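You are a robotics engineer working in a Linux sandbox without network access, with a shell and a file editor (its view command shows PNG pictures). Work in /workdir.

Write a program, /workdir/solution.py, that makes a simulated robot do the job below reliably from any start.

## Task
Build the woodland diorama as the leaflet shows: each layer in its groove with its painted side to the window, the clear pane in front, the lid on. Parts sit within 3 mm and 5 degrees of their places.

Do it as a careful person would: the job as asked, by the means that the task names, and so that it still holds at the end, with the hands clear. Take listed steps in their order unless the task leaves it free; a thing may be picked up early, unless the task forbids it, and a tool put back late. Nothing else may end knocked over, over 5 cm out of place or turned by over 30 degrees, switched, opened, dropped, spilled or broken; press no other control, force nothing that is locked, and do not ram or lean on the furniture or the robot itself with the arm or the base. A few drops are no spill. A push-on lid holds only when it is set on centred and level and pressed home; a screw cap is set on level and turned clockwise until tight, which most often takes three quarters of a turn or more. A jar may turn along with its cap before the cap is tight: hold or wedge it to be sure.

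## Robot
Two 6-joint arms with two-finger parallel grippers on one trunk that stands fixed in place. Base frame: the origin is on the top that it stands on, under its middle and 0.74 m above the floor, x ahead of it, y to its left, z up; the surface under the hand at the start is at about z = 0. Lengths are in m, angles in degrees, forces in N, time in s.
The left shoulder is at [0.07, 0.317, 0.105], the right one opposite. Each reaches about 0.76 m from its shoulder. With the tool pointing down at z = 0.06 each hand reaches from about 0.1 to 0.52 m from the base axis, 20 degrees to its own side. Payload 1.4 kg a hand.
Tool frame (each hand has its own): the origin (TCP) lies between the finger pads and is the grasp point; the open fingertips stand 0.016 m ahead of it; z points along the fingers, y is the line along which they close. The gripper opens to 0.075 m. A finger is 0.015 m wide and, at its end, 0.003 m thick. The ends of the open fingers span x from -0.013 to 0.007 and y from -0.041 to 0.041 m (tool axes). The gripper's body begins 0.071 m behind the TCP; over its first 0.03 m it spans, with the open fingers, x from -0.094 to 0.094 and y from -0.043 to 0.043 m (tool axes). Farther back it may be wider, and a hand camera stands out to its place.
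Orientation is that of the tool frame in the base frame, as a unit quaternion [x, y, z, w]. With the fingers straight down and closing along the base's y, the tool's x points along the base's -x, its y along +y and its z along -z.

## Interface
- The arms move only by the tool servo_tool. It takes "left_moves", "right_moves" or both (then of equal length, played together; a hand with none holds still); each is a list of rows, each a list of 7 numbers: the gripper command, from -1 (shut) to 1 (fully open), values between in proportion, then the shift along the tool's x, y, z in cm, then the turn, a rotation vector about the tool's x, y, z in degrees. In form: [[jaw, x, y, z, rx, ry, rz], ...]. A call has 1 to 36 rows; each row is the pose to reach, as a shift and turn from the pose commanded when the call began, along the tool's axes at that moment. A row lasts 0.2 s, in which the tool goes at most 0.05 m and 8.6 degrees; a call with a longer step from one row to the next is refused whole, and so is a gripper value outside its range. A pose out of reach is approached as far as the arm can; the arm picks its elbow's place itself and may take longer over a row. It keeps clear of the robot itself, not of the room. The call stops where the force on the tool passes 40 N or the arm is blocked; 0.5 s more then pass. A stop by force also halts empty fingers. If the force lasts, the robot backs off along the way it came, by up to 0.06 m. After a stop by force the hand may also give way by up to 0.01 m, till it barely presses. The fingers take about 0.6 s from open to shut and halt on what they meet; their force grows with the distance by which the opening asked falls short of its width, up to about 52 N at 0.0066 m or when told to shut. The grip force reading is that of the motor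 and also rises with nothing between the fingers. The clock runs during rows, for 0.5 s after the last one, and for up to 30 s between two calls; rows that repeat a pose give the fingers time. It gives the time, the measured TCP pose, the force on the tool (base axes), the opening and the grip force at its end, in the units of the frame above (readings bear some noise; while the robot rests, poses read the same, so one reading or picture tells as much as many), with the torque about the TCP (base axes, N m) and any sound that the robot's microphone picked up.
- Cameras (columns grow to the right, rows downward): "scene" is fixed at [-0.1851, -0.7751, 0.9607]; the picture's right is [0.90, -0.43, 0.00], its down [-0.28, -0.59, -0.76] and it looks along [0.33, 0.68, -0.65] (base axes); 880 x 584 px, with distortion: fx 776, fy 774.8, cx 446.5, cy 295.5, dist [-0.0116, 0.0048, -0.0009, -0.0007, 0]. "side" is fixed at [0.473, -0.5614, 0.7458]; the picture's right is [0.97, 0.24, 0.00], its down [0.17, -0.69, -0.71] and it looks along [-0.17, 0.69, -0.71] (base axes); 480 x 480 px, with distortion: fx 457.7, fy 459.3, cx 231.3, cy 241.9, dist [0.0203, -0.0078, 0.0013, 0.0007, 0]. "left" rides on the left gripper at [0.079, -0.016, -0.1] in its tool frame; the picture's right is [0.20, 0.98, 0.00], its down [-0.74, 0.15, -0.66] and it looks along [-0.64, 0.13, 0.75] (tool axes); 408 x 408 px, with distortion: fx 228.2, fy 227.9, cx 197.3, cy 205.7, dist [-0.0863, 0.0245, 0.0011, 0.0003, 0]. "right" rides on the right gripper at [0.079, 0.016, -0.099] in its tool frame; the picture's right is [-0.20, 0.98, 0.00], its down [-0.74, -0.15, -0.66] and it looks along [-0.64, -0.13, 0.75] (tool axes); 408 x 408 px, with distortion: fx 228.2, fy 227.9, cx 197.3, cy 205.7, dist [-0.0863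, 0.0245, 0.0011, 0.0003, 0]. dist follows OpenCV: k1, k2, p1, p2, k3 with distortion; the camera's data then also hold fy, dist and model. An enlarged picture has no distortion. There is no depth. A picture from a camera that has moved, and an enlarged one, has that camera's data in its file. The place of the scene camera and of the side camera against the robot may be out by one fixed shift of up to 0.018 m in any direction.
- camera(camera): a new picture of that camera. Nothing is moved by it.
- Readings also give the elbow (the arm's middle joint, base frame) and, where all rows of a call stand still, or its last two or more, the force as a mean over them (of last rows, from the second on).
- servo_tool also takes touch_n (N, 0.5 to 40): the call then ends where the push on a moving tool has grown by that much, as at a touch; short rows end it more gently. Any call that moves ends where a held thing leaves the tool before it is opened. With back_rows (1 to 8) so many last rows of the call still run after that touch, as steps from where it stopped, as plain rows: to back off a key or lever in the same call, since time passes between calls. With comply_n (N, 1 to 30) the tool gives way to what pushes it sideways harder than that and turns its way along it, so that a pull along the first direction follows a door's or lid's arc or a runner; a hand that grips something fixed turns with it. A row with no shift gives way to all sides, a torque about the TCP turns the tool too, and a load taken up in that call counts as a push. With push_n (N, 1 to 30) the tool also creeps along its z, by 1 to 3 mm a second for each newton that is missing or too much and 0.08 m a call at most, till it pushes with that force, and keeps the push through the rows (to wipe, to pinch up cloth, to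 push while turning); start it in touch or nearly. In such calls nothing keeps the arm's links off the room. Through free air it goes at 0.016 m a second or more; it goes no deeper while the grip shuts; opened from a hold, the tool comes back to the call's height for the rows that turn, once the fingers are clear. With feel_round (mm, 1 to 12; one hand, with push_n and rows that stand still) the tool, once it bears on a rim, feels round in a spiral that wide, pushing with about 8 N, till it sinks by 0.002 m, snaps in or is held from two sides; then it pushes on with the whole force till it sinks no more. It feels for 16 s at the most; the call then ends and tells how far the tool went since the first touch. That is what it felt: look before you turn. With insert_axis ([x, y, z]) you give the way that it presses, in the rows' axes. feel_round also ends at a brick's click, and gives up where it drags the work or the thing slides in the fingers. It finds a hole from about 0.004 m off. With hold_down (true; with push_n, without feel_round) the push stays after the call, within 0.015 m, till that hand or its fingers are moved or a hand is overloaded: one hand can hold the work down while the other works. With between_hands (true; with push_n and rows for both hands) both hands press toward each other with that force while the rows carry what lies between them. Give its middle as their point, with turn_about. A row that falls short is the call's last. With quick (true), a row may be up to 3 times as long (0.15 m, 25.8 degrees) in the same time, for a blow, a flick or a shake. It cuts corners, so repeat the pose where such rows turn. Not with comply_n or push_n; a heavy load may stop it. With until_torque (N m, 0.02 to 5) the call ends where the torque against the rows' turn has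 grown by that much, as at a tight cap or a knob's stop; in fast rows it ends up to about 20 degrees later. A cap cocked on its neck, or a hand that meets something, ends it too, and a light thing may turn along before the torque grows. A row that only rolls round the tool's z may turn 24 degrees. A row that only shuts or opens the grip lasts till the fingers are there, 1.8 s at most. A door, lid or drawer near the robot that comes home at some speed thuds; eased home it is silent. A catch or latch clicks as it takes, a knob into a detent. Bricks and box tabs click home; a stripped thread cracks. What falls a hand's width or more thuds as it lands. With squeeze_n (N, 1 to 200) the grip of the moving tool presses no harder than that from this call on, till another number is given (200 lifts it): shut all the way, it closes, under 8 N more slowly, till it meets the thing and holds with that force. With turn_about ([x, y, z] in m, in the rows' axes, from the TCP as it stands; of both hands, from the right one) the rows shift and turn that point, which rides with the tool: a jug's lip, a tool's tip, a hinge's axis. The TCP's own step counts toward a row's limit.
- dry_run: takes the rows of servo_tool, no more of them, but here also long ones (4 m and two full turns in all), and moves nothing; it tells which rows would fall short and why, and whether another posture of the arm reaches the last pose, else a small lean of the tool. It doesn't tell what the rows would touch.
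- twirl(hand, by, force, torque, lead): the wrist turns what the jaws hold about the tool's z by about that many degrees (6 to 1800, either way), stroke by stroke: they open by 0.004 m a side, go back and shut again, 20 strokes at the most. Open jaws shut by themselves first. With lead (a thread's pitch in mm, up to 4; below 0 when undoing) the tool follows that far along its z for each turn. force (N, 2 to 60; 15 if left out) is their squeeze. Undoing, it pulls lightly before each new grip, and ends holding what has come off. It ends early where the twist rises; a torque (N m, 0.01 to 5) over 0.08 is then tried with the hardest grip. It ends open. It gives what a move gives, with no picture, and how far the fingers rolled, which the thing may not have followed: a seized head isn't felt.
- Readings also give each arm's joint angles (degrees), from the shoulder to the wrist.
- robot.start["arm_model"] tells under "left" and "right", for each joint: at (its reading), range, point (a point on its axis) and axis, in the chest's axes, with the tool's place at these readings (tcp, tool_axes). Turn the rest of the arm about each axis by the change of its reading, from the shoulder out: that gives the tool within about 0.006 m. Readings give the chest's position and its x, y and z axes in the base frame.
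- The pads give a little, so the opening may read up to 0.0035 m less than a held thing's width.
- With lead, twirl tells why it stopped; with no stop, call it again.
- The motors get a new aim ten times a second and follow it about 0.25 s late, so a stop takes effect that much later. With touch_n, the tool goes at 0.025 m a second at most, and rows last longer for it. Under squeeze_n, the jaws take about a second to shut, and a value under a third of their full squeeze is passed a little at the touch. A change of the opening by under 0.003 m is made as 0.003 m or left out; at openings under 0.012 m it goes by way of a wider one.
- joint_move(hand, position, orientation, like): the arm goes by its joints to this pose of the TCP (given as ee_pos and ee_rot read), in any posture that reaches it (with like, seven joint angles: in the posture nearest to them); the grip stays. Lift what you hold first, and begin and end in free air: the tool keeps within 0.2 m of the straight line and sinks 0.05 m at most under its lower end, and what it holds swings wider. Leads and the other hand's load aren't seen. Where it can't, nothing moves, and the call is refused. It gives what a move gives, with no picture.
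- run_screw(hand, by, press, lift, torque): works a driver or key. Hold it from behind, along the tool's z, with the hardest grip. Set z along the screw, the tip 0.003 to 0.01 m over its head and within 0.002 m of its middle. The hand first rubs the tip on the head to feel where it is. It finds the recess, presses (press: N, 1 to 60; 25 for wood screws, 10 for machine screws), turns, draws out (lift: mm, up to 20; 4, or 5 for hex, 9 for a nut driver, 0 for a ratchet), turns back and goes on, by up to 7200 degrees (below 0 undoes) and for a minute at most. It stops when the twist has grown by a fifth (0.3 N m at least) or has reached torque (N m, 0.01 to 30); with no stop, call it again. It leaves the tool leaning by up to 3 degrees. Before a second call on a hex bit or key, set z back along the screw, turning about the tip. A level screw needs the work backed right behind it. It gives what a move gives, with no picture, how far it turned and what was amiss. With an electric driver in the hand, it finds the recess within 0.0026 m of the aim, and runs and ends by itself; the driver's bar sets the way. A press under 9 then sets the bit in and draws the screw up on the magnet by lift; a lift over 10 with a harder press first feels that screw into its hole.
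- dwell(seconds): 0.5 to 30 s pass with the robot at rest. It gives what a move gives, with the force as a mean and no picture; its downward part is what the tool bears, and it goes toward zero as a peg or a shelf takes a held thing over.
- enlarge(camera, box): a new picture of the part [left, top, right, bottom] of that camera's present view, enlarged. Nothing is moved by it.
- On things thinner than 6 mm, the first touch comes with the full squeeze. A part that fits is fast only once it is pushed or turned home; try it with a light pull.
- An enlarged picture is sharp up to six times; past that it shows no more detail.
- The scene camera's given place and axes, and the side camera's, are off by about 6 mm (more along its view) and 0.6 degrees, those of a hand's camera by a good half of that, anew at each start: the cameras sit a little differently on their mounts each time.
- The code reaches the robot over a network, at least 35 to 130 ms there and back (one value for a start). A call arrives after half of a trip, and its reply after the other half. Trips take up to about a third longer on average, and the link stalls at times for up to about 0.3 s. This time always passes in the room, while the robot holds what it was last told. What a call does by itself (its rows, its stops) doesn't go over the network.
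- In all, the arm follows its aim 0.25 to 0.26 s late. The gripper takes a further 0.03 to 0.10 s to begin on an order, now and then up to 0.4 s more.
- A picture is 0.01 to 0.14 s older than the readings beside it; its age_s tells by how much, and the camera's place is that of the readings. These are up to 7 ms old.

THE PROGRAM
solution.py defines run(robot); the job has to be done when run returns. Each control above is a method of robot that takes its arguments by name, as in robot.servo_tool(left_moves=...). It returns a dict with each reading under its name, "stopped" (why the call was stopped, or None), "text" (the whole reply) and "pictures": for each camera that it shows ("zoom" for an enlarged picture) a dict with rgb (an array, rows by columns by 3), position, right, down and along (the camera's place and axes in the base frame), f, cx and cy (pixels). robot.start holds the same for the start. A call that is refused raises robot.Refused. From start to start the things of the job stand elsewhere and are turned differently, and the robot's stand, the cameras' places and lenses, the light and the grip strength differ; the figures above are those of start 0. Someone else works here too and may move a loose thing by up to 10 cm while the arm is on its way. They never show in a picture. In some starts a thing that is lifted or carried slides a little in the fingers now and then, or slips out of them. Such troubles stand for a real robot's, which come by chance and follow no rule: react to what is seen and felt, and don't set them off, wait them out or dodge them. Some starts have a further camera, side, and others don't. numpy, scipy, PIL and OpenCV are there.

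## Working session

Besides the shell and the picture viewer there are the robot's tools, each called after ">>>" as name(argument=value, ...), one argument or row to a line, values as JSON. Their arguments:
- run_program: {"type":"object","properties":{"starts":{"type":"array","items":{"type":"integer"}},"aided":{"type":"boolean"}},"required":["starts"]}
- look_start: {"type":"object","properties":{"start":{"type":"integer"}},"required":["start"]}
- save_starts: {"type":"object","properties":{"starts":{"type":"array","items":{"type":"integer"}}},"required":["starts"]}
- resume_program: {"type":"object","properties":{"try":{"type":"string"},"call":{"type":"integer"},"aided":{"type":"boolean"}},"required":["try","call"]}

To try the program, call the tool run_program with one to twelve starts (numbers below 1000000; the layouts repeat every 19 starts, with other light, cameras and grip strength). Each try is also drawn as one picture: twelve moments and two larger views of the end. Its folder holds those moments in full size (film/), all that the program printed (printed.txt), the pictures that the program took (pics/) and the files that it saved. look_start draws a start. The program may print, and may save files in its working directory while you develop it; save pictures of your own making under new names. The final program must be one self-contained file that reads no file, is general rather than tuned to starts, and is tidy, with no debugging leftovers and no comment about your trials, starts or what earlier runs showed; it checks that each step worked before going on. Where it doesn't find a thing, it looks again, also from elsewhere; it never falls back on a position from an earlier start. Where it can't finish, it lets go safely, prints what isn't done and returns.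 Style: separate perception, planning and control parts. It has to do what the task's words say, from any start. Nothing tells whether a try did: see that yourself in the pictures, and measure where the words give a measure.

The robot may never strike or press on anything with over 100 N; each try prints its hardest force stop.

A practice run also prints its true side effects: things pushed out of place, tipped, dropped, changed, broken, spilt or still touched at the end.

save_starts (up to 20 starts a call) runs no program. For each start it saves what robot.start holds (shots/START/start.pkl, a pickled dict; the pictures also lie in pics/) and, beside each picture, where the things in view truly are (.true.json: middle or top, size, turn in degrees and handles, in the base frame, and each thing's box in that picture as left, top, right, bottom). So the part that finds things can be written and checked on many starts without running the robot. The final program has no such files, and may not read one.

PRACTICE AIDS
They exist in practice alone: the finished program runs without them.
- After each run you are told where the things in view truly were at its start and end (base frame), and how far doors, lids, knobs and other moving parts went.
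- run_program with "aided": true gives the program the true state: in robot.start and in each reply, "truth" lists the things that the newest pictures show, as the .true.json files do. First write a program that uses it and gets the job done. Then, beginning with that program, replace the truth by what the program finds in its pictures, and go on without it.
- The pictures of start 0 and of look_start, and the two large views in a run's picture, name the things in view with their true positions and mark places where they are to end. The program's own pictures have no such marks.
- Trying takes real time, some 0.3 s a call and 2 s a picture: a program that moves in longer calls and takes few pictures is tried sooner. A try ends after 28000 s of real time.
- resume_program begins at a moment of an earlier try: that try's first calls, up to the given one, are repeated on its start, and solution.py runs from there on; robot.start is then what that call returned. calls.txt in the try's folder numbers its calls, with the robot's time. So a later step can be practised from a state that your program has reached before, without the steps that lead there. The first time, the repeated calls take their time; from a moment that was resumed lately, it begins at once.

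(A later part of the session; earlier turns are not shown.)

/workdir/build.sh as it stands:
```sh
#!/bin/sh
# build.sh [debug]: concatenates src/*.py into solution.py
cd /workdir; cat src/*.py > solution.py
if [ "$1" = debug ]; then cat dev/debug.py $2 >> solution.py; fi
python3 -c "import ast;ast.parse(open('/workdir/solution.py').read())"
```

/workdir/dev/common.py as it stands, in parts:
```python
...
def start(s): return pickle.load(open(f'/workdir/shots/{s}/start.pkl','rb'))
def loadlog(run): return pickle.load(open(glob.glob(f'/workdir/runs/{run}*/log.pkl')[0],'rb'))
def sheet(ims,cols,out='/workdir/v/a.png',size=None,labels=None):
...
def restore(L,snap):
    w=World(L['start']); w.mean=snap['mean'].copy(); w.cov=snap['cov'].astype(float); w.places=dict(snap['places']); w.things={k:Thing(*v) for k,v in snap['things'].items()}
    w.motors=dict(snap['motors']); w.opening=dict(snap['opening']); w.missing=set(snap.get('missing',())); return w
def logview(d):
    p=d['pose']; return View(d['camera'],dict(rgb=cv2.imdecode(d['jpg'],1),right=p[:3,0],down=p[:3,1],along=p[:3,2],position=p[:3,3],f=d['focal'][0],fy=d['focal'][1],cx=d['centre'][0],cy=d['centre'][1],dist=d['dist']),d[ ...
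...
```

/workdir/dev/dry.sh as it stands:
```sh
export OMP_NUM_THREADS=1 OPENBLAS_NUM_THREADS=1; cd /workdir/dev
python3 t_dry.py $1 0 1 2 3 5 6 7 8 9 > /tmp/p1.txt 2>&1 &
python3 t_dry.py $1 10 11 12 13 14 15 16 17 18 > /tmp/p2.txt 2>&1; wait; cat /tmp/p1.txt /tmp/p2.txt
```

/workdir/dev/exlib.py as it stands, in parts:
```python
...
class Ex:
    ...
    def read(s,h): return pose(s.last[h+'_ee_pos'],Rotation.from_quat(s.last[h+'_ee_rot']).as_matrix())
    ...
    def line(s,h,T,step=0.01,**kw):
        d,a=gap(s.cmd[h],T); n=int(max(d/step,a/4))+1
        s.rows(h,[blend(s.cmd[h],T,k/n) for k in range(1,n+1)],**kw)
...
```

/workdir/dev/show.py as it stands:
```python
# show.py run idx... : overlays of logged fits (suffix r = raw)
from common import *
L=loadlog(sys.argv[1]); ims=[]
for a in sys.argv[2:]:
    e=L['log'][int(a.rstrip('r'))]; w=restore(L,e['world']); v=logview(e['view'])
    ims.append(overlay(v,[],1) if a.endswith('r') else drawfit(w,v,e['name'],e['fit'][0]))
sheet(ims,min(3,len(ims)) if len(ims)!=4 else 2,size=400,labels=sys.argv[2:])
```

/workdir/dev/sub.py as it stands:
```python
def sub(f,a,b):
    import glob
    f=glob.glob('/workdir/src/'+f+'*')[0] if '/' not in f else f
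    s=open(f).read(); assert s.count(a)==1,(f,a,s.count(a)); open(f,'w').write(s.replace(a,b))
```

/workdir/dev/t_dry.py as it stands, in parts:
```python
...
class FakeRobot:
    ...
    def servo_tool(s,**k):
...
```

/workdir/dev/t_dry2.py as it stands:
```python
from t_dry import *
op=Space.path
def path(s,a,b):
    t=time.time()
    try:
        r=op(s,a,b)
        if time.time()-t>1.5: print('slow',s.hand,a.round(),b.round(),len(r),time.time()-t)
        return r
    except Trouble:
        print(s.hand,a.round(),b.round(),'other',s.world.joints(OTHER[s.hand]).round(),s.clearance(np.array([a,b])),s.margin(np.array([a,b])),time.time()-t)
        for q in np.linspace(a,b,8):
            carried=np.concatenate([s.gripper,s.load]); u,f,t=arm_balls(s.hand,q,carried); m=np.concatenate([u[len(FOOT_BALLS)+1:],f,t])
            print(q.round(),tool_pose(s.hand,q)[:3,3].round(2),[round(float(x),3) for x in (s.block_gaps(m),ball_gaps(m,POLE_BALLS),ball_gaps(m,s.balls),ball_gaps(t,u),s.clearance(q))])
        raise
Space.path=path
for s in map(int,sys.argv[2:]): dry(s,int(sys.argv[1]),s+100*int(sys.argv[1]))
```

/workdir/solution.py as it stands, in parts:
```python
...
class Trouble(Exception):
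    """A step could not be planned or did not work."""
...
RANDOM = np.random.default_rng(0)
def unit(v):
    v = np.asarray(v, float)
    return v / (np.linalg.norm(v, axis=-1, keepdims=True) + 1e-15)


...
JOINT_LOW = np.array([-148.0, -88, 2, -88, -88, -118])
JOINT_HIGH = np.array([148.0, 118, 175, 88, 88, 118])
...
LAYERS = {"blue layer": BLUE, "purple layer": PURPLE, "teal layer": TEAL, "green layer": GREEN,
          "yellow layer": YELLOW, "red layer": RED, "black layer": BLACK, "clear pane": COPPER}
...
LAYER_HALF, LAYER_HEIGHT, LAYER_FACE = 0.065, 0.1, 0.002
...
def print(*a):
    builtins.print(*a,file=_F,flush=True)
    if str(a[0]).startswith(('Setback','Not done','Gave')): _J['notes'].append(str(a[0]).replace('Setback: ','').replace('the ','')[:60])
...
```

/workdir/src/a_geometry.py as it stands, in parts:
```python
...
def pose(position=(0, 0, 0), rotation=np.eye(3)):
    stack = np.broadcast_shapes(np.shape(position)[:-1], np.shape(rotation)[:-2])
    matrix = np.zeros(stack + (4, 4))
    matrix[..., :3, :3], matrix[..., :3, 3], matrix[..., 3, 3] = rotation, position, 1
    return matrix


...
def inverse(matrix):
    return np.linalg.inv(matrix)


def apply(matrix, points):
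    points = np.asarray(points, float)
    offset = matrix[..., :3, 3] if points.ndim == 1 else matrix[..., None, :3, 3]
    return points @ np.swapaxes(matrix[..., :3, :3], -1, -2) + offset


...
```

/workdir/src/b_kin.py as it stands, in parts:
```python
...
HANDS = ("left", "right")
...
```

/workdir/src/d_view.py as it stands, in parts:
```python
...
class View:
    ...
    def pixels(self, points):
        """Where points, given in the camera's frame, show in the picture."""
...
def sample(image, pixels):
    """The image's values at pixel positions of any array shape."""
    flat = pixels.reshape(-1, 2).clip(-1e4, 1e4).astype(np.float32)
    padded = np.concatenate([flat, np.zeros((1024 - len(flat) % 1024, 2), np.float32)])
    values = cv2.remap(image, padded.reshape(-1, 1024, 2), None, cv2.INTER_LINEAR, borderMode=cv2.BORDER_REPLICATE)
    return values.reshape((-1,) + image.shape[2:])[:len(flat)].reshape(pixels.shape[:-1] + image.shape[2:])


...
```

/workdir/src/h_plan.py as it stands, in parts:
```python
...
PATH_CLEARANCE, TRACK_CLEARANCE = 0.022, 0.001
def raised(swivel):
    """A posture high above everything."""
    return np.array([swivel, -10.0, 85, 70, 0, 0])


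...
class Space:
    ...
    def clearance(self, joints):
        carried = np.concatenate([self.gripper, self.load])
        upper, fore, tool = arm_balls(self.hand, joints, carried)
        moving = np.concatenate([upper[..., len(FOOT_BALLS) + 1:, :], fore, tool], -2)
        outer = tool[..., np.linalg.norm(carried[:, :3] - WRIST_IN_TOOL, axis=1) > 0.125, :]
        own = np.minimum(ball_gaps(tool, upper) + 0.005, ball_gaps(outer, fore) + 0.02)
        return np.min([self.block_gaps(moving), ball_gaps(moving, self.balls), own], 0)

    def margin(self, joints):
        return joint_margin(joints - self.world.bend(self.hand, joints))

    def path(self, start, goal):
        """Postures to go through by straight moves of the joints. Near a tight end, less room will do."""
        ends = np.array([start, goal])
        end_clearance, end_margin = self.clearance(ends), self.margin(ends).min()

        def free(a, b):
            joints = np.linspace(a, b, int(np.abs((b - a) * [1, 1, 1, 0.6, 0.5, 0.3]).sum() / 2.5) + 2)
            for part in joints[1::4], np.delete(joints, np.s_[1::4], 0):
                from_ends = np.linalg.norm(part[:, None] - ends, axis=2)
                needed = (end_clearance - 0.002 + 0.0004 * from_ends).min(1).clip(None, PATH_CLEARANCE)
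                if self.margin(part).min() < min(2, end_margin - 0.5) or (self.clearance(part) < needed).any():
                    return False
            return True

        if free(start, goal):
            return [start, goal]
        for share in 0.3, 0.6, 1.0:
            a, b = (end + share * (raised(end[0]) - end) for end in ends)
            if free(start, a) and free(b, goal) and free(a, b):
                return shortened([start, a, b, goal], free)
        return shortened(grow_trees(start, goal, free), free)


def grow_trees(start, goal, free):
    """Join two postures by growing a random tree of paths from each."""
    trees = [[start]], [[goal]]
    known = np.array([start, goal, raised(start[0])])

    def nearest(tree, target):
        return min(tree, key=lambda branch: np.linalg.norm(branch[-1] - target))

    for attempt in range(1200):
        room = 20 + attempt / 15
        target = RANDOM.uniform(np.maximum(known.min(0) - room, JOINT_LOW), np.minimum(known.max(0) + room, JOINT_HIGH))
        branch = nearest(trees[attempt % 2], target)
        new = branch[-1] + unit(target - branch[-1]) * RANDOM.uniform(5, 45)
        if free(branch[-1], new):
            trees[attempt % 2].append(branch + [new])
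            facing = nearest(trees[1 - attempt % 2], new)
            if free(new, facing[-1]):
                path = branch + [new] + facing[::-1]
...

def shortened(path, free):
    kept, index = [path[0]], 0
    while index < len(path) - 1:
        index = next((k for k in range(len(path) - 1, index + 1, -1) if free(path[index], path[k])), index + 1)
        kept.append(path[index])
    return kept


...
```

```bash
cd /workdir/dev && export OMP_NUM_THREADS=1 OPENBLAS_NUM_THREADS=1; python3 - <<'E'
from sub import sub
s=open('../src/h_plan.py').read()
a=s.index('    def path(self, start, goal):'); b=s.index('def shortened(')
s=s[:a]+'''    def path(self, start, goal):
        """Postures to go through by straight moves of the joints. Near a tight end, less room will do."""
        ends = np.array([start, goal])
        end_clearance, end_margin = self.clearance(ends), self.margin(ends).min()

        def free(a, b):
            joints = np.linspace(a, b, int(np.abs((b - a) * [1, 1, 1, 0.6, 0.5, 0.3]).sum() / 2) + 2)
            for part in joints[1::4], np.delete(joints, np.s_[1::4], 0):
                from_ends = np.linalg.norm(part[:, None] - ends, axis=2)
                needed = (end_clearance - 0.002 + room * from_ends / 50).min(1).clip(None, room)
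                if self.margin(part).min() < min(2, end_margin - 0.5) or (self.clearance(part) < needed).any():
                    return False
            return True

        for room in PATH_CLEARANCE, PATH_CLEARANCE / 2:
            for share, back in product((0, 0.3, 0.6, 1), (0, 8, 16)):
                a, b = (end + share * (raised(end[0]) - end) - back * np.eye(6)[1] for end in ends)
                if free(start, a) and free(b, goal) and free(a, b):
                    return shortened([start, a, b, goal], free)
            path = grow_trees(start, goal, free)
            if path:
                return shortened(path, free)
        raise Trouble(f"the {self.hand} arm has no free path")


def grow_trees(start, goal, free):
    """Join two postures by growing a random tree of paths from each."""
    trees = [[start]], [[goal]]
    known = np.array([start, goal, raised(start[0])])

    def nearest(tree, target):
        return tree[np.linalg.norm([branch[-1] for branch in tree] - target, axis=1).argmin()]

    for attempt in range(2000):
        room = 20 + attempt / 25
        target = RANDOM.uniform(np.maximum(known.min(0) - room, JOINT_LOW), np.minimum(known.max(0) + room, JOINT_HIGH))
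        branch = nearest(trees[attempt % 2], target)
        new = branch[-1] + unit(target - branch[-1]) * RANDOM.choice((4, 10, 20, 40))
        if free(branch[-1], new):
            trees[attempt % 2].append(branch + [new])
            facing = nearest(trees[1 - attempt % 2], new)
            if free(new, facing[-1]):
                path = branch + [new] + facing[::-1]
                return path[::-1] if attempt % 2 else path
    return None


'''+s[b:]
open('../src/h_plan.py','w').write(s)
E
sed -i 's/t_dry.py/t_dry2.py/g' dry.sh; sh dry.sh 1 | grep -v '^[ 0-9H]*s$';  sh dry.sh 2 | grep -v '^[ 0-9H]*s$'
cat > ex6.py <<'E'

def run(robot):
    s=robot.start; print({k:v for k,v in s.items() if k.startswith('right')})
    R=Rotation.from_quat(s['right_ee_rot']).as_matrix(); down=R.T@[0,0,-1]
    for i in range(6):
        r=robot.servo_tool(right_moves=[[-1,*(down*k*.3),0,0,0] for k in (1,2,3,3,3)])
        print(r['right_ee_pos'],r['right_ft_force'],[l for l in r['text'].split('\n') if not l.startswith(('left','right','chest','time_s','truth')) and l.strip()])
E
cd ..; cat src/*.py dev/ex6.py > solution.py
```

```text
slow right [-22. -16.  89.  52.  65. -95.] [ 93. -52. 138.  28. -19.  58.] 6 1.766258955001831
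slow left [-67. -14. 125.  18.   3. -24.] [-79.  60.  48. -11.  -1.   0.] 4 4.2411675453186035
```

>>> resume_program(
  try="011_start2",
  call=270,
)

```text
start 2: the program ran to its end; ended at 465 s after 6 calls; force stops 2, the hardest at 51 N; side effects: dio lid is still touched; picture: runs/012_start2/film.png
truly, at the start (base frame, m): diorama case middle [0.261, -0.261, 0.062], turned -119.0 degrees; blue sky layer middle [0.265, 0.12, 0.058], turned -87.0 degrees; purple mountain layer middle [0.13, 0.114, 0.058], turned -87.0 degrees; teal hill layer middle [0.151, -0.528, 0.058], turned -92.0 degrees; green fir layer middle [0.355, 0.125, 0.058], turned -87.0 degrees; yellow fence layer middle [0.22, 0.118, 0.058], turned -87.0 degrees; red toadstool layer middle [0.31, 0.122, 0.058], turned -87.0 degrees; black bough layer middle [0.175, 0.116, 0.058], turned -87.0 degrees; clear pane middle [0.109, -0.527, 0.058], turned -92.0 degrees; skylight lid middle [0.273, -0.533, 0.036], turned -92.0 degrees; diorama leaflet middle [0.519, -0.247, 0.133], turned -93.0 degrees; ledger paper pad middle [0.53, 0.26, 0.006], turned -93.0 degrees; layer rack middle [0.243, 0.119, 0.014], turned -87.0 degrees; lid board middle [0.231, -0.532, 0.014], turned -92.0 degrees; floral paper pad middle [0.53, -0.625, 0.006], turned -88.0 degrees
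truly, at the end (base frame, m): diorama case middle [0.261, -0.261, 0.062], turned -119.0 degrees; blue sky layer middle [0.323, -0.294, 0.072], turned -119.0 degrees; purple mountain layer middle [0.305, -0.285, 0.072], turned -119.0 degrees; teal hill layer middle [0.287, -0.275, 0.072], turned -119.0 degrees; green fir layer middle [0.271, -0.265, 0.072], turned -119.0 degrees; yellow fence layer middle [0.252, -0.257, 0.072], turned -119.0 degrees; red toadstool layer middle [0.236, -0.246, 0.072], turned -119.0 degrees; black bough layer middle [0.217, -0.237, 0.072], turned -119.0 degrees; clear pane middle [0.2, -0.227, 0.072], turned -119.0 degrees; skylight lid middle [0.26, -0.261, 0.125], turned -119.0 degrees; diorama leaflet middle [0.519, -0.247, 0.133], turned -93.0 degrees; lid board middle [0.231, -0.532, 0.014], turned -92.0 degrees; layer rack middle [0.243, 0.119, 0.014], turned -87.0 degrees
{'right_ee_pos': [0.2588, -0.259, 0.1532], 'right_ee_rot': [-0.031, 0.987, 0.012, 0.156], 'right_ft_force': [2.1, 0.6, -0.2], 'right_mean force': [1.39, 0.18, -0.69], 'right_moment': [0.0, 0.02, 0.0], 'right_width': 0.0231, 'right_grasp_force': 60.2, 'right_joint angles': [11.4, -21.7, 0.0, 115.2, 68.6, 91.7, 7.6], 'right_elbow': [-0.0159, -0.315, 0.3501], "right joints allow a turn about the tool's z of": [120.0, -140.0]}
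[0.259, -0.2592, 0.1484] [-1.8, 0.9, 17.9] []
[0.2579, -0.2595, 0.1441] [-5.4, 0.2, 38.4] []
[0.2591, -0.2591, 0.147] [-4.1, 1.0, 12.6] ['stops so far: 1, the hardest at 51 N', 'stopped in row 3 (right hand): the force on the tool passed its limit at 51 N (the readings are from after the stop); the commanded pose is now the measured one']
[0.2577, -0.2595, 0.1434] [-4.9, 1.1, 38.5] ['stops so far: 1, the hardest at 51 N']
[0.2593, -0.2591, 0.147] [-1.6, 1.9, 13.1] ['stops so far: 2, the hardest at 51 N', 'stopped in row 2 (right hand): the force on the tool passed its limit at 47 N (the readings are from after the stop); the commanded pose is now the measured one']
[0.2578, -0.2598, 0.144] [-5.5, 3.9, 37.7] ['stops so far: 2, the hardest at 51 N']
```

```bash
cd /workdir/dev && python3 - <<'E'
from sub import sub
sub('h_','narrow=0.05, releases=(0,),','narrow=0.05, releases=(-0.002,),')
E
cd ..; ./build.sh debug
```

```text
(no output)
```

>>> run_program(
  starts=[95,96,100,101,102,103,104,105],
)

```text
start 95: the program ran to its end; ended at 480 s after 273 calls; force stops 0; side effects: none; picture: runs/013_start95/film.png
truly, at the start (base frame, m): diorama case middle [0.358, 0.141, 0.062], turned -93.0 degrees; blue sky layer middle [0.339, 0.395, 0.058], turned -103.0 degrees; purple mountain layer middle [0.207, 0.426, 0.058], turned -103.0 degrees; teal hill layer middle [0.258, -0.196, 0.058], turned -106.0 degrees; green fir layer middle [0.427, 0.374, 0.058], turned -103.0 degrees; yellow fence layer middle [0.295, 0.406, 0.058], turned -103.0 degrees; red toadstool layer middle [0.383, 0.385, 0.058], turned -103.0 degrees; black bough layer middle [0.251, 0.416, 0.058], turned -103.0 degrees; clear pane middle [0.218, -0.185,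 0.058], turned -106.0 degrees; skylight lid middle [0.375, -0.229, 0.036], turned -106.0 degrees; lid board middle [0.335, -0.218, 0.014], turned -106.0 degrees; layer rack middle [0.317, 0.4, 0.014], turned -103.0 degrees; floral paper pad middle [0.63, -0.325, 0.006], turned -88.0 degrees; door lever middle [-0.111, 0.772, 0.281], turned to -0.0 degrees (shut 0.0, open 40.0); diorama leaflet middle [0.633, 0.05, 0.133], turned -90.0 degrees
truly, at the end (base frame, m): diorama case middle [0.358, 0.141, 0.062], turned -93.0 degrees; blue sky layer middle [0.428, 0.139, 0.072], turned -93.0 degrees; purple mountain layer middle [0.408, 0.14, 0.072], turned -93.0 degrees; teal hill layer middle [0.389, 0.139, 0.072], turned -93.0 degrees; green fir layer middle [0.368, 0.142, 0.072], turned -93.0 degrees; yellow fence layer middle [0.348, 0.141, 0.072], turned -93.0 degrees; red toadstool layer middle [0.328, 0.143, 0.072], turned -93.0 degrees; black bough layer middle [0.308, 0.144, 0.072], turned -93.0 degrees; clear pane middle [0.288, 0.144, 0.072], turned -93.0 degrees; skylight lid middle [0.416, -0.147, 0.034], turned -100.0 degrees; lid board middle [0.335, -0.218, 0.014], turned -106.0 degrees; layer rack middle [0.317, 0.4, 0.014], turned -103.0 degrees; diorama leaflet middle [0.633, 0.05, 0.133], turned -90.0 degrees; floral paper pad middle [0.63, -0.325, 0.006], turned -88.0 degrees
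truly, parts that move: door lever turns from 0 (shut) to 40 (open) degrees: -0 at the start, -0 to -0 on the way, -0 at the end
done=8 real=515 cpu=51 calls=273 this grip does not take green layer to its place. | right arm was stopped: stopped in row 6 (right hand): held t | EXC SystemError('dropped')

start 96: the program ran to its end; ended at 579 s after 362 calls; force stops 0; side effects: none; picture: runs/013_start96/film.png
truly, at the start (base frame, m): diorama case middle [0.3, 0.125, 0.062], turned -66.0 degrees; blue sky layer middle [0.333, 0.415, 0.058], turned -97.0 degrees; purple mountain layer middle [0.199, 0.431, 0.058], turned -97.0 degrees; teal hill layer middle [0.269, -0.213, 0.058], turned -96.0 degrees; green fir layer middle [0.423, 0.404, 0.058], turned -97.0 degrees; yellow fence layer middle [0.289, 0.42, 0.058], turned -97.0 degrees; red toadstool layer middle [0.378, 0.409, 0.058], turned -97.0 degrees; black bough layer middle [0.244, 0.426, 0.058], turned -97.0 degrees; clear pane middle [0.228, -0.209, 0.058], turned -96.0 degrees; skylight lid middle [0.391, -0.226, 0.036], turned -96.0 degrees; lid board middle [0.349, -0.222, 0.014], turned -96.0 degrees; layer rack middle [0.311, 0.418, 0.014], turned -97.0 degrees; floral paper pad middle [0.63, -0.325, 0.006], turned -88.0 degrees; door lever middle [-0.111, 0.772, 0.281], turned to -0.0 degrees (shut 0.0, open 40.0); diorama leaflet middle [0.622, 0.05, 0.133], turned -89.0 degrees
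truly, at the end (base frame, m): diorama case middle [0.3, 0.125, 0.062], turned -66.0 degrees; blue sky layer middle [0.364, 0.153, 0.072], turned -66.0 degrees; purple mountain layer middle [0.346, 0.145, 0.072], turned -66.0 degrees; teal hill layer middle [0.328, 0.137, 0.072], turned -66.0 degrees; green fir layer middle [0.31, 0.128, 0.072], turned -66.0 degrees; yellow fence layer middle [0.292, 0.121, 0.072], turned -66.0 degrees; red toadstool layer middle [0.273, 0.113, 0.072], turned -66.0 degrees; black bough layer middle [0.255, 0.105, 0.072], turned -66.0 degrees; clear pane middle [0.236, 0.098, 0.072], turned -66.0 degrees; skylight lid middle [0.3, 0.124, 0.125], turned -66.0 degrees; layer rack middle [0.311, 0.418, 0.014], turned -97.0 degrees; lid board middle [0.349, -0.222, 0.014], turned -96.0 degrees; floral paper pad middle [0.63, -0.325, 0.006], turned -88.0 degrees; ledger paper pad middle [0.63, 0.56, 0.006], turned -93.0 degrees
truly, parts that move: door lever turns from 0 (shut) to 40 (open) degrees: -0 at the start, -0 to -0 on the way, -0 at the end
done=9 real=637 cpu=56 calls=362 purple layer sticks in its stand. | green layer caught on rim. | green layer caught on rim.

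start 100: the program ran to its end; ended at 464 s after 283 calls; force stops 0; side effects: none; picture: runs/013_start100/film.png
truly, at the start (base frame, m): diorama case middle [0.275, -0.209, 0.062], turned -79.0 degrees; blue sky layer middle [0.294, 0.157, 0.058], turned -82.0 degrees; purple mountain layer middle [0.16, 0.138, 0.058], turned -82.0 degrees; teal hill layer middle [0.191, -0.445, 0.058], turned -98.0 degrees; green fir layer middle [0.383, 0.17, 0.058], turned -82.0 degrees; yellow fence layer middle [0.249, 0.151, 0.058], turned -82.0 degrees; red toadstool layer middle [0.338, 0.163, 0.058], turned -82.0 degrees; black bough layer middle [0.205, 0.145, 0.058], turned -82.0 degrees; clear pane middle [0.149, -0.439, 0.058], turned -98.0 degrees; skylight lid middle [0.311, -0.462, 0.036], turned -98.0 degrees; diorama leaflet middle [0.577, -0.165, 0.133], turned -88.0 degrees; ledger paper pad middle [0.58, 0.31, 0.006], turned -93.0 degrees; layer rack middle [0.272, 0.154, 0.014], turned -82.0 degrees; lid board middle [0.27, -0.456, 0.014], turned -98.0 degrees; floral paper pad middle [0.58, -0.575, 0.006], turned -88.0 degrees
truly, at the end (base frame, m): diorama case middle [0.275, -0.209, 0.062], turned -79.0 degrees; blue sky layer middle [0.344, -0.196, 0.072], turned -79.0 degrees; purple mountain layer middle [0.324, -0.2, 0.072], turned -79.0 degrees; teal hill layer middle [0.305, -0.203, 0.072], turned -79.0 degrees; green fir layer middle [0.285, -0.207, 0.072], turned -79.0 degrees; yellow fence layer middle [0.265, -0.211, 0.072], turned -79.0 degrees; red toadstool layer middle [0.245, -0.214, 0.072], turned -79.0 degrees; black bough layer middle [0.226, -0.218, 0.072], turned -79.0 degrees; clear pane middle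 [0.207, -0.223, 0.072], turned -79.0 degrees; skylight lid middle [0.274, -0.209, 0.125], turned -79.0 degrees; lid board middle [0.27, -0.456, 0.014], turned -98.0 degrees; layer rack middle [0.272, 0.154, 0.014], turned -82.0 degrees; diorama leaflet middle [0.577, -0.165, 0.133], turned -88.0 degrees; ledger paper pad middle [0.58, 0.31, 0.006], turned -93.0 degrees; floral paper pad middle [0.58, -0.575, 0.006], turned -88.0 degrees
done=9 real=512 cpu=47 calls=283

start 101: the program ran to its end; ended at 443 s after 274 calls; force stops 0; side effects: none; picture: runs/013_start101/film.png
truly, at the start (base frame, m): diorama case middle [0.365, 0.133, 0.062], turned -93.0 degrees; blue sky layer middle [0.355, 0.412, 0.058], turned -103.0 degrees; purple mountain layer middle [0.224, 0.443, 0.058], turned -103.0 degrees; teal hill layer middle [0.253, -0.211, 0.058], turned -109.0 degrees; green fir layer middle [0.442, 0.391, 0.058], turned -103.0 degrees; yellow fence layer middle [0.311, 0.422, 0.058], turned -103.0 degrees; red toadstool layer middle [0.399, 0.402, 0.058], turned -103.0 degrees; black bough layer middle [0.268, 0.433, 0.058], turned -103.0 degrees; clear pane middle [0.213, -0.198, 0.058], turned -109.0 degrees; skylight lid middle [0.369, -0.25, 0.036], turned -109.0 degrees; lid board middle [0.329, -0.237, 0.014], turned -109.0 degrees; layer rack middle [0.334, 0.417, 0.014], turned -103.0 degrees; floral paper pad middle [0.63, -0.325, 0.006], turned -88.0 degrees; door lever middle [-0.111, 0.772, 0.281], turned to -0.0 degrees (shut 0.0, open 40.0)
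truly, at the end (base frame, m): diorama case middle [0.365, 0.133, 0.062], turned -93.0 degrees; blue sky layer middle [0.435, 0.13, 0.072], turned -93.0 degrees; purple mountain layer middle [0.415, 0.13, 0.072], turned -93.0 degrees; teal hill layer middle [0.395, 0.132, 0.072], turned -93.0 degrees; green fir layer middle [0.375, 0.134, 0.072], turned -93.0 degrees; yellow fence layer middle [0.355, 0.134, 0.072], turned -94.0 degrees; red toadstool layer middle [0.335, 0.136, 0.072], turned -93.0 degrees; black bough layer middle [0.315, 0.136, 0.072], turned -93.0 degrees; clear pane middle [0.295, 0.137, 0.072], turned -93.0 degrees; skylight lid middle [0.365, 0.133, 0.125], turned -93.0 degrees; layer rack middle [0.334, 0.417, 0.014], turned -103.0 degrees; lid board middle [0.329, -0.237, 0.014], turned -109.0 degrees; floral paper pad middle [0.63, -0.325, 0.006], turned -88.0 degrees; diorama leaflet middle [0.632, 0.094, 0.133], turned -90.0 degrees; ledger paper pad middle [0.63, 0.56, 0.006], turned -93.0 degrees
truly, parts that move: door lever turns from 0 (shut) to 40 (open) degrees: -0 at the start, -0 to -0 on the way, -0 at the end
done=9 real=479 cpu=48 calls=274

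start 102: the program ran to its end; ended at 75 s after 61 calls; force stops 0; side effects: none; picture: runs/013_start102/film.png
truly, at the start (base frame, m): diorama case middle [0.283, -0.258, 0.062], turned -82.0 degrees; blue sky layer middle [0.248, 0.076, 0.058], turned -81.0 degrees; purple mountain layer middle [0.115, 0.055, 0.058], turned -81.0 degrees; teal hill layer middle [0.186, -0.538, 0.058], turned -89.0 degrees; green fir layer middle [0.337, 0.091, 0.058], turned -81.0 degrees; yellow fence layer middle [0.204, 0.069, 0.058], turned -81.0 degrees; red toadstool layer middle [0.293, 0.083, 0.058], turned -81.0 degrees; black bough layer middle [0.159, 0.062, 0.058], turned -81.0 degrees; clear pane middle [0.144, -0.539, 0.058], turned -89.0 degrees; skylight lid middle [0.308, -0.536, 0.036], turned -89.0 degrees; diorama leaflet middle [0.525, -0.24, 0.133], turned -90.0 degrees; ledger paper pad middle [0.53, 0.26, 0.006], turned -93.0 degrees; layer rack middle [0.227, 0.073, 0.014], turned -81.0 degrees; lid board middle [0.266, -0.537, 0.014], turned -89.0 degrees; floral paper pad middle [0.53, -0.625, 0.006], turned -88.0 degrees
truly, at the end (base frame, m): diorama case middle [0.283, -0.258, 0.062], turned -82.0 degrees; blue sky layer middle [0.353, -0.249, 0.072], turned -82.0 degrees; purple mountain layer middle [0.115, 0.055, 0.058], turned -81.0 degrees; teal hill layer middle [0.186, -0.538, 0.058], turned -89.0 degrees; green fir layer middle [0.337, 0.091, 0.058], turned -81.0 degrees; yellow fence layer middle [0.204, 0.069, 0.058], turned -81.0 degrees; red toadstool layer middle [0.293, 0.083, 0.058], turned -81.0 degrees; black bough layer middle [0.159, 0.062, 0.058], turned -81.0 degrees; clear pane middle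 [0.144, -0.539, 0.058], turned -89.0 degrees; skylight lid middle [0.308, -0.536, 0.036], turned -89.0 degrees; diorama leaflet middle [0.525, -0.24, 0.133], turned -90.0 degrees; lid board middle [0.266, -0.537, 0.014], turned -89.0 degrees; layer rack middle [0.227, 0.073, 0.014], turned -81.0 degrees; floral paper pad middle [0.53, -0.625, 0.006], turned -88.0 degrees
done=0 real=99 cpu=19 calls=61 blue layer is not home. | blue layer is not home. | blue layer is not home. | blue layer is not home. | blue layer is not home. | blue layer is not home. | blue layer is not home. | EXC Trouble('the blue layer could not be put in place')

start 103: the program ran to its end; ended at 110 s after 57 calls; force stops 0; side effects: none; picture: runs/013_start103/film.png
truly, at the start (base frame, m): diorama case middle [0.4, 0.101, 0.062], turned -98.0 degrees; blue sky layer middle [0.318, 0.417, 0.058], turned -110.0 degrees; purple mountain layer middle [0.191, 0.464, 0.058], turned -110.0 degrees; teal hill layer middle [0.263, -0.216, 0.058], turned -93.0 degrees; green fir layer middle [0.402, 0.386, 0.058], turned -110.0 degrees; yellow fence layer middle [0.276, 0.433, 0.058], turned -110.0 degrees; red toadstool layer middle [0.36, 0.401, 0.058], turned -110.0 degrees; black bough layer middle [0.234, 0.448, 0.058], turned -110.0 degrees; clear pane middle [0.221, -0.214, 0.058], turned -93.0 degrees; skylight lid middle [0.385, -0.222, 0.036], turned -93.0 degrees; lid board middle [0.343, -0.22, 0.014], turned -93.0 degrees; layer rack middle [0.297, 0.425, 0.014], turned -110.0 degrees; floral paper pad middle [0.63, -0.325, 0.006], turned -88.0 degrees; door lever middle [-0.111, 0.772, 0.281], turned to -0.0 degrees (shut 0.0, open 40.0); diorama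 leaflet middle [0.63, 0.077, 0.133], turned -90.0 degrees
truly, at the end (base frame, m): diorama case middle [0.4, 0.101, 0.062], turned -98.0 degrees; blue sky layer middle [0.47, 0.092, 0.072], turned -98.0 degrees; purple mountain layer middle [0.138, 0.586, 0.005], turned -136.0 degrees; teal hill layer middle [0.263, -0.216, 0.058], turned -93.0 degrees; green fir layer middle [0.401, 0.385, 0.058], turned -111.0 degrees; yellow fence layer middle [0.275, 0.433, 0.058], turned -111.0 degrees; red toadstool layer middle [0.359, 0.401, 0.058], turned -111.0 degrees; black bough layer middle [0.232, 0.449, 0.058], turned -111.0 degrees; clear pane middle [0.221, -0.214, 0.058], turned -93.0 degrees; skylight lid middle [0.385, -0.222, 0.036], turned -93.0 degrees; layer rack middle [0.296, 0.425, 0.014], turned -111.0 degrees; lid board middle [0.343, -0.22, 0.014], turned -93.0 degrees; floral paper pad middle [0.63, -0.325, 0.006], turned -88.0 degrees; door lever middle [-0.111, 0.772, 0.281], turned to -0.0 degrees (shut 0.0, open 40.0)
truly, parts that move: door lever turns from 0 (shut) to 40 (open) degrees: -0 at the start, -0 to -0 on the way, -0 at the end
done=1 real=134 cpu=24 calls=57 left arm was stopped: stopped in row 5 (left hand): held thi | EXC SystemError('dropped')

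start 104: the program ran to its end; ended at 81 s after 61 calls; force stops 0; side effects: none; picture: runs/013_start104/film.png
truly, at the start (base frame, m): diorama case middle [0.342, -0.234, 0.062], turned -84.0 degrees; blue sky layer middle [0.277, 0.084, 0.058], turned -71.0 degrees; purple mountain layer middle [0.15, 0.04, 0.058], turned -71.0 degrees; teal hill layer middle [0.202, -0.495, 0.058], turned -85.0 degrees; green fir layer middle [0.362, 0.114, 0.058], turned -71.0 degrees; yellow fence layer middle [0.235, 0.07, 0.058], turned -71.0 degrees; red toadstool layer middle [0.32, 0.099, 0.058], turned -71.0 degrees; black bough layer middle [0.192, 0.055, 0.058], turned -71.0 degrees; clear pane middle [0.16, -0.499, 0.058], turned -85.0 degrees; skylight lid middle [0.323, -0.485, 0.036], turned -85.0 degrees; lid board middle [0.281, -0.489, 0.014], turned -85.0 degrees; ledger paper pad middle [0.58, 0.31, 0.006], turned -93.0 degrees; layer rack middle [0.256, 0.077, 0.014], turned -71.0 degrees; floral paper pad middle [0.58, -0.575, 0.006], turned -88.0 degrees
truly, at the end (base frame, m): diorama case middle [0.342, -0.234, 0.062], turned -84.0 degrees; blue sky layer middle [0.412, -0.227, 0.072], turned -84.0 degrees; purple mountain layer middle [0.15, 0.04, 0.058], turned -71.0 degrees; teal hill layer middle [0.202, -0.495, 0.058], turned -85.0 degrees; green fir layer middle [0.362, 0.114, 0.058], turned -71.0 degrees; yellow fence layer middle [0.235, 0.07, 0.058], turned -71.0 degrees; red toadstool layer middle [0.32, 0.099, 0.058], turned -71.0 degrees; black bough layer middle [0.192, 0.055, 0.058], turned -71.0 degrees; clear pane middle [0.16, -0.499, 0.058], turned -85.0 degrees; skylight lid middle [0.323, -0.485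, 0.036], turned -85.0 degrees; diorama leaflet middle [0.56, -0.162, 0.133], turned -90.0 degrees; lid board middle [0.281, -0.489, 0.014], turned -85.0 degrees; layer rack middle [0.257, 0.077, 0.014], turned -71.0 degrees
done=0 real=115 cpu=23 calls=61 blue layer is not home. | blue layer is not home. | blue layer is not home. | blue layer is not home. | blue layer is not home. | blue layer is not home. | blue layer is not home. | EXC Trouble('the blue layer could not be put in place')

start 105: the program ran to its end; ended at 449 s after 268 calls; force stops 0; side effects: none; picture: runs/013_start105/film.png
truly, at the start (base frame, m): diorama case middle [0.373, 0.131, 0.062], turned -104.0 degrees; blue sky layer middle [0.336, 0.366, 0.058], turned -95.0 degrees; purple mountain layer middle [0.201, 0.378, 0.058], turned -95.0 degrees; teal hill layer middle [0.258, -0.214, 0.058], turned -111.0 degrees; green fir layer middle [0.425, 0.358, 0.058], turned -95.0 degrees; yellow fence layer middle [0.291, 0.37, 0.058], turned -95.0 degrees; red toadstool layer middle [0.38, 0.362, 0.058], turned -95.0 degrees; black bough layer middle [0.246, 0.374, 0.058], turned -95.0 degrees; clear pane middle [0.219, -0.199, 0.058], turned -111.0 degrees; skylight lid middle [0.372, -0.259, 0.036], turned -111.0 degrees; lid board middle [0.333, -0.243, 0.014], turned -111.0 degrees; layer rack middle [0.314, 0.368, 0.014], turned -95.0 degrees; floral paper pad middle [0.63, -0.325, 0.006], turned -88.0 degrees
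truly, at the end (base frame, m): diorama case middle [0.373, 0.131, 0.062], turned -104.0 degrees; blue sky layer middle [0.442, 0.116, 0.072], turned -104.0 degrees; purple mountain layer middle [0.422, 0.119, 0.072], turned -104.0 degrees; teal hill layer middle [0.403, 0.124, 0.072], turned -104.0 degrees; green fir layer middle [0.383, 0.13, 0.072], turned -104.0 degrees; yellow fence layer middle [0.363, 0.133, 0.072], turned -104.0 degrees; red toadstool layer middle [0.345, 0.138, 0.072], turned -104.0 degrees; black bough layer middle [0.324, 0.142, 0.072], turned -104.0 degrees; clear pane middle [0.305, 0.147, 0.072], turned -104.0 degrees; skylight lid middle [0.372, 0.131, 0.125], turned -104.0 degrees; layer rack middle [0.314, 0.368, 0.014], turned -95.0 degrees; lid board middle [0.333, -0.243, 0.014], turned -111.0 degrees; diorama leaflet middle [0.608, 0.179, 0.133], turned -91.0 degrees; floral paper pad middle [0.63, -0.325, 0.006], turned -88.0 degrees; ledger paper pad middle [0.63, 0.56, 0.006], turned -93.0 degrees
done=9 real=475 cpu=49 calls=268
```

```bash
cd /workdir && cat > dev/around.sh <<'E'
#!/bin/sh
# around.sh run before after [max]: debug lines round the setbacks
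grep -m${4:-3} -B$2 -A$3 "^Setback" /workdir/runs/$1*/debug.txt | sed 's/lag \[[^]]*\]//; s/  */ /g; s/; the commanded.*//' | cut -c1-230
E
chmod +x dev/around.sh; dev/around.sh 013_start95 12 0; echo; dev/around.sh 013_start103 10 0; echo; dev/around.sh 013_start102 9 0 1;  echo; dev/around.sh 013_start104 9 0 1
```

```text
 settled 1.4 in 1
 call107 left rows2 strain 1.6 F [-1.2, 0.1, -0.3] w 0.0032 
 grip left pinch [24. -0. 88.9] z [0.09, 0.0, -1.0] w 0.0032 51.9
 call108 left rows12 strain 2.1 F [2.4, 1.2, 0.8] w 0.0029 
 call109 left rows11 strain 3.9 F [1.1, -0.5, -0.7] w 0.0029 
seat ['green layer'] t=201.5 real=222 call=109
 call110 left rows12 strain 2.5 F [-0.6, 1.1, -2.7] w 0.0029 
 fit#119 right case 0.61 n543 c0.95/809 [0.2 0.7 2. 0. 0.1 0. ]
 fit#120 right green layer 0.78 n121 c0.89/133 [ 5.6 -0.8 -10.7 -0.1 -2.6 -0.3]
 fit#121 left case 0.75 n645 c0.79/828 [ 2. -0.6 0.4 -0.1 -0.3 -0.1]
 fit#122 left green layer 0.82 n73 c0.85/78 [ 0.2 -0.2 0. -0.1 -0.1 0. ]
 off seat [ 6.9 -0.2 104.4 15.6 -2.7 -1.5] in hand [ 6.5 -0.1 -8.4 0. -3. -0.1]
Setback: this grip does not take the green layer to its place.
--
 fit#227 right board 0.75 n153 c0.90/151 [-0.2 -0.4 0.1 -0.1 0. 0. ]
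 fit#228 right lid 0.81 n143 c0.83/97 [-0.3 -0.4 0.1 -0.1 0. -0.1]
 call268 right rows3 strain 2.4 F [1.5, -0.6, 0.7] w 0.0596 
 call269 right rows3 strain 2.5 F [2.3, 1.0, -0.5] w 0.0596 
 settled 1.0 in 2
 call270 right rows2 strain 3.2 F [-0.6, -0.5, -0.7] w 0.0233 
 grip right pinch [ 0.2 -0.3 44.1] z [-0.32, 0.55, -0.77] w 0.0233 52.9
 call271 right rows10 strain 4.6 F [-0.8, -0.5, -3.6] w 0.0233 
 call272 right rows6 strain 3.8 F [0.3, 0.4, -3.4] w 0.0233 
seat ['lid'] t=477.7 real=513 call=272
 call273 right rows17 strain 245.4 F [-1.4, -2.4, -1.8] w 0.0 stopped in row 6 (right hand): the held thing left the tool
 TEXT stopped in row 6 (right hand): the held thing left the tool
Setback: the right arm was stopped: stopped in row 6 (right hand): the held thing left the tool

 settled 1.1 in 1
 call52 left rows2 strain 1.3 F [-1.9, -1.4, -0.7] w 0.0032 
 grip left pinch [-48.1 -0. 87. ] z [-0.0, 0.0, -1.0] w 0.0032 57.5
 call53 left rows11 strain 2.1 F [0.0, -1.2, -0.7] w 0.0032 
 call54 left rows6 strain 1.7 F [0.2, -0.6, -1.8] w 0.0032 
hand_over ['purple layer'] t=102.4 real=126 call=54
 call55 right rows2 strain 1.4 F [0.0, 0.1, 0.8] w 0.036 
 call56 right rows18 strain 2.4 F [-0.9, 0.3, -1.5] w 0.036 
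 call57 left rows22 strain 420.5 F [0.4, 0.2, -0.2] w 0.0 stopped in row 5 (left hand): the held thing left the tool
 TEXT stopped in row 5 (left hand): the held thing left the tool
Setback: the left arm was stopped: stopped in row 5 (left hand): the held thing left the tool

 off seat [-0.7 -0.1 68.3 0. 0.1 0.1] in hand [-0.9 0.1 -0.4 -0.2 -0.1 0.1]
 call39 left rows14 strain 2.2 F [-0.9, -1.6, 1.5] w 0.0032 
 call40 left rows2 strain 1.7 F [-0.5, 1.4, 0.0] w 0.0131 
 call41 left rows7 strain 3.7 F [-1.0, 1.0, -0.8] w 0.0131 
check_seated ['blue layer'] t=71.0 real=88 call=41
 fit#64 left case 0.74 n408 c0.93/340 [ 0.2 0.2 0.3 0. -0.1 0. ]
 fit#65 left blue layer 0.65 n66 c0.79/106 [ 0. 0. -8.7 0.2 0.2 -0.1]
 fit#66 right case 0.67 n268 c0.93/287 [ 0.1 0.3 0.1 0. 0. -0.1]
 fit#67 right blue layer 0.77 n35 c0.96/91 [-0.2 0.6 3.5 -0.1 -0.4 -0.1]
Setback: the blue layer is not home.

 off seat [-0.8 -0.1 66.9 -0.1 0.6 0.1] in hand [ 0.7 0. -0.2 -0.2 0.1 0.1]
 call39 left rows14 strain 1.5 F [0.7, -1.0, 0.8] w 0.003 
 call40 left rows2 strain 2.1 F [1.3, -1.4, 0.7] w 0.013 
 call41 left rows7 strain 2.4 F [-0.6, 0.8, -1.4] w 0.013 
check_seated ['blue layer'] t=76.8 real=103 call=41
 fit#70 left case 0.69 n390 c0.95/377 [-0.4 -0.2 -0.6 -0.1 0.1 0.1]
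 fit#71 left blue layer 0.62 n65 c0.84/91 [-0.1 -0.1 -7.7 0. 0.2 0. ]
 fit#72 right case 0.72 n507 c0.90/355 [0. 0.1 0.1 0. 0. 0. ]
 fit#73 right blue layer 0.79 n37 c0.90/95 [-0.2 0.4 2.9 0.1 -0.3 -0.1]
Setback: the blue layer is not home.
```

```bash
cd /workdir && dev/around.sh 013_start96 22 0 2; python3 -c "
import cv2,numpy as np
a=[cv2.imread(f'runs/013_start{s}/film.png')[600:] for s in (95,103)]
cv2.imwrite('v/a.png',np.vstack(a))"
```

```text
 fit#73 left blue layer 0.80 n37 c0.91/93 [ 0. 0. -1.8 0. 0.2 0. ]
 fit#74 right case 0.67 n351 c0.94/286 [ 0.2 0.1 -1.4 0.1 0. 0. ]
 fit#75 right blue layer 0.65 n57 c0.96/82 [-0.2 0. 1.4 0.1 -0.1 -0.1]
 SEATED blue layer [-0.2 -0.2 -0.9 0.1 0.1 -0.1]
pick ['purple layer'] t=110.2 real=139 call=61
 call62 left rows21 strain 4.0 F [-0.2, 0.0, -1.4] w 0.036 
 call63 right rows2 strain 1.5 F [-3.5, -1.2, -0.9] w 0.036 
 call64 right rows17 strain 3.8 F [-0.1, -2.0, 0.7] w 0.036 
 fit#76 right rack 0.79 n193 c0.65/469 [-1.8 6.8 5.9 0.1 0.3 -0.7]
 fit#77 right purple layer 0.84 n59 c0.92/100 [ 1.6 -0.1 0.2 -0.1 -0.2 0. ]
 call66 right rows9 strain 1.9 F [0.3, -0.6, 1.4] w 0.036 
 fit#78 right rack 0.77 n306 c0.75/773 [-0.5 -1.2 0.1 0. 0. 0. ]
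 fit#79 right purple layer 0.83 n67 c0.89/135 [-0.8 -0.6 0. -0.1 0. 0. ]
 call68 right rows3 strain 2.5 F [-1.2, -4.0, -0.6] w 0.036 
 call69 right rows3 strain 3.1 F [-0.7, -1.4, 0.2] w 0.036 
 settled 1.4 in 2
 call70 right rows2 strain 3.0 F [-1.0, -4.4, 0.2] w 0.0032 
 grip right pinch [52.7 -0. 88.1] z [-0.94, 0.0, -0.34] w 0.0032 56.6
 call71 right rows10 strain 7.2 F [-0.3, 0.2, -1.2] w 0.0032 
 call72 right rows9 strain 2.7 F [-0.8, 0.3, 0.7] w 0.0032 
 call73 right rows2 strain 2.4 F [-0.4, -2.8, 0.5] w 0.0362 
 call74 right rows8 strain 7.2 F [0.2, 4.2, -0.5] w 0.0362 
Setback: the purple layer sticks in its stand.
--
 fit#132 left green layer 0.82 n101 c0.90/105 [ 4.6 2.6 2.6 0.4 -0.2 -0.3]
 fit#133 right case 0.78 n81 c0.79/65 [ 2.1 1.2 -1.3 0.1 -0.2 -0.4]
 fit#134 right green layer 0.81 n87 c0.94/111 [-0.7 -0.3 -0.1 -0.1 -0.2 -0.1]
 off seat [ 3.2 3.7 115.3 0.1 -0.9 -0.4] in hand [ 3.8 0. 1.3 0.1 -0.4 -0.3]
 call161 right rows11 strain 0.8 F [-0.8, -0.5, 0.2] w 0.0032 
 fit#135 left case 0.77 n401 c0.89/360 [ 0.1 -0.4 0. -0.1 0. 0. ]
 fit#136 left green layer 0.82 n107 c0.88/119 [ 0.3 1.2 -0.6 0.4 -0.3 0. ]
 fit#137 right case 0.73 n287 c0.78/321 [-1.1 1.3 -0.1 0.2 0. -0.1]
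 fit#138 right green layer 0.80 n85 c0.95/100 [-0.2 -0.1 0.2 0. -0.1 0. ]
 off seat [ 1.6 1.1 85.7 -0.2 -0.9 -0.5] in hand [ 3.2 0.2 0.5 0.2 -0.8 -0.3]
 call164 right rows3 strain 3.6 F [1.9, 0.1, 0.4] w 0.0032 
 call165 right rows3 strain 4.8 F [1.6, 0.7, 0.5] w 0.0032 
 call166 right rows3 strain 5.8 F [0.4, 0.6, -0.6] w 0.0032 
 call167 right rows3 strain 2.6 F [-1.3, -0.6, -0.8] w 0.0032 
 settled 3.2 in 4
 call168 right rows9 strain 5.5 F [0.3, -2.7, 3.4] w 0.0032 
 fit#139 left case 0.77 n385 c0.91/369 [-0.6 0.2 -0.2 -0.1 0. 0.2]
 fit#140 left green layer 0.81 n95 c0.89/125 [0. 2. 1.8 0.5 0.1 0. ]
 fit#141 right case 0.70 n319 c0.80/371 [ 0.3 0. -0.8 0.2 -0.2 0. ]
 fit#142 right green layer 0.78 n75 c0.87/110 [-0.1 -0.2 -0.2 -0.1 0. 0. ]
 off seat [-1.6 0.1 77.3 0.5 0.7 0.7] in hand [ 3.4 0.2 0.6 0.2 -0.7 -0.3]
 call171 right rows7 strain 2.5 F [0.8, 0.2, -1.3] w 0.0032 
Setback: the green layer caught on the rim.
```

View /workdir/v/a.png

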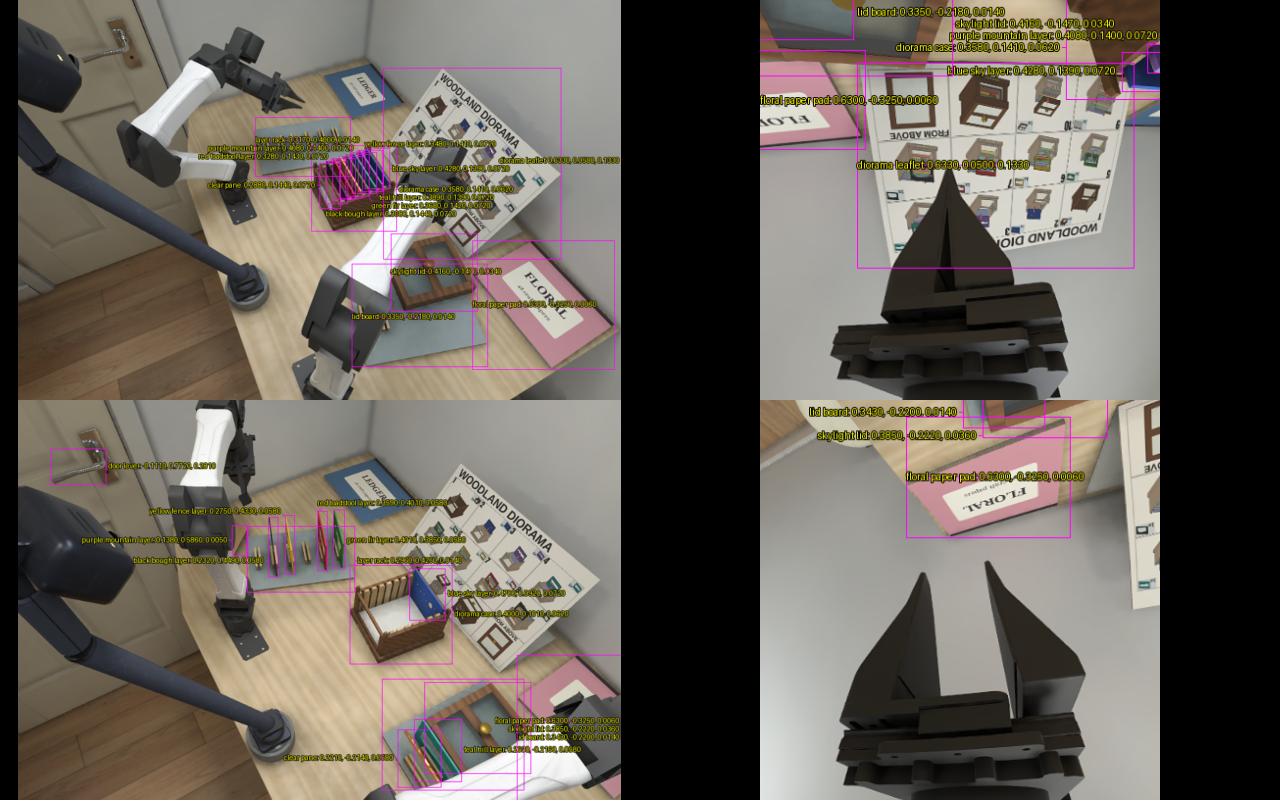

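```bash
cd /workdir/dev && export OMP_NUM_THREADS=1 OPENBLAS_NUM_THREADS=1; cat > t_tex.py <<'E'
from common import *
X,Z=np.meshgrid(np.arange(-.07,.07,.0005)+.00025,np.arange(.105,-.005,-.0005)-.00025)
P=np.stack([X,0*X-LAYER_FACE,Z],-1); T={n:[] for n in LAYERS}
for run in '013_start95 013_start96 013_start100 013_start101 013_start105 011_start2 010_start3'.split():
    L=loadlog(run)
    for e in L['log']:
        n=e['name']
        if n in LAYERS and e['world']['things'][n][0] in HANDS and e['fit'][2]>.7:
            eye=inverse(e['fit'][0])[:3,3]-(0,0,.05)
            w=restore(L,e['world'])
            if unit(eye)[1]<-.45 and e['view']['camera'] in HANDS and w.pose(n)[2,3]>.125:
                v=logview(e['view']); T[n].append(sample(v.rgb,v.pixels(apply(e['fit'][0],P))))
pickle.dump(T,open('tex.pkl','wb'))
ims=[]
for n in LAYERS:
    im=np.median(T[n],0).astype(np.uint8)
    for x in range(-60,61,20): cv2.line(im,(140+2*x,212),(140+2*x,220),(255,0,0))
    for z in range(0,101,20): cv2.line(im,(0,210-2*z),(8,210-2*z),(255,0,0))
    ims.append(im)
sheet(ims,4,size=260,labels=[len(T[n]) for n in LAYERS])
E
python3 t_tex.py
```

```text
(no output)
```

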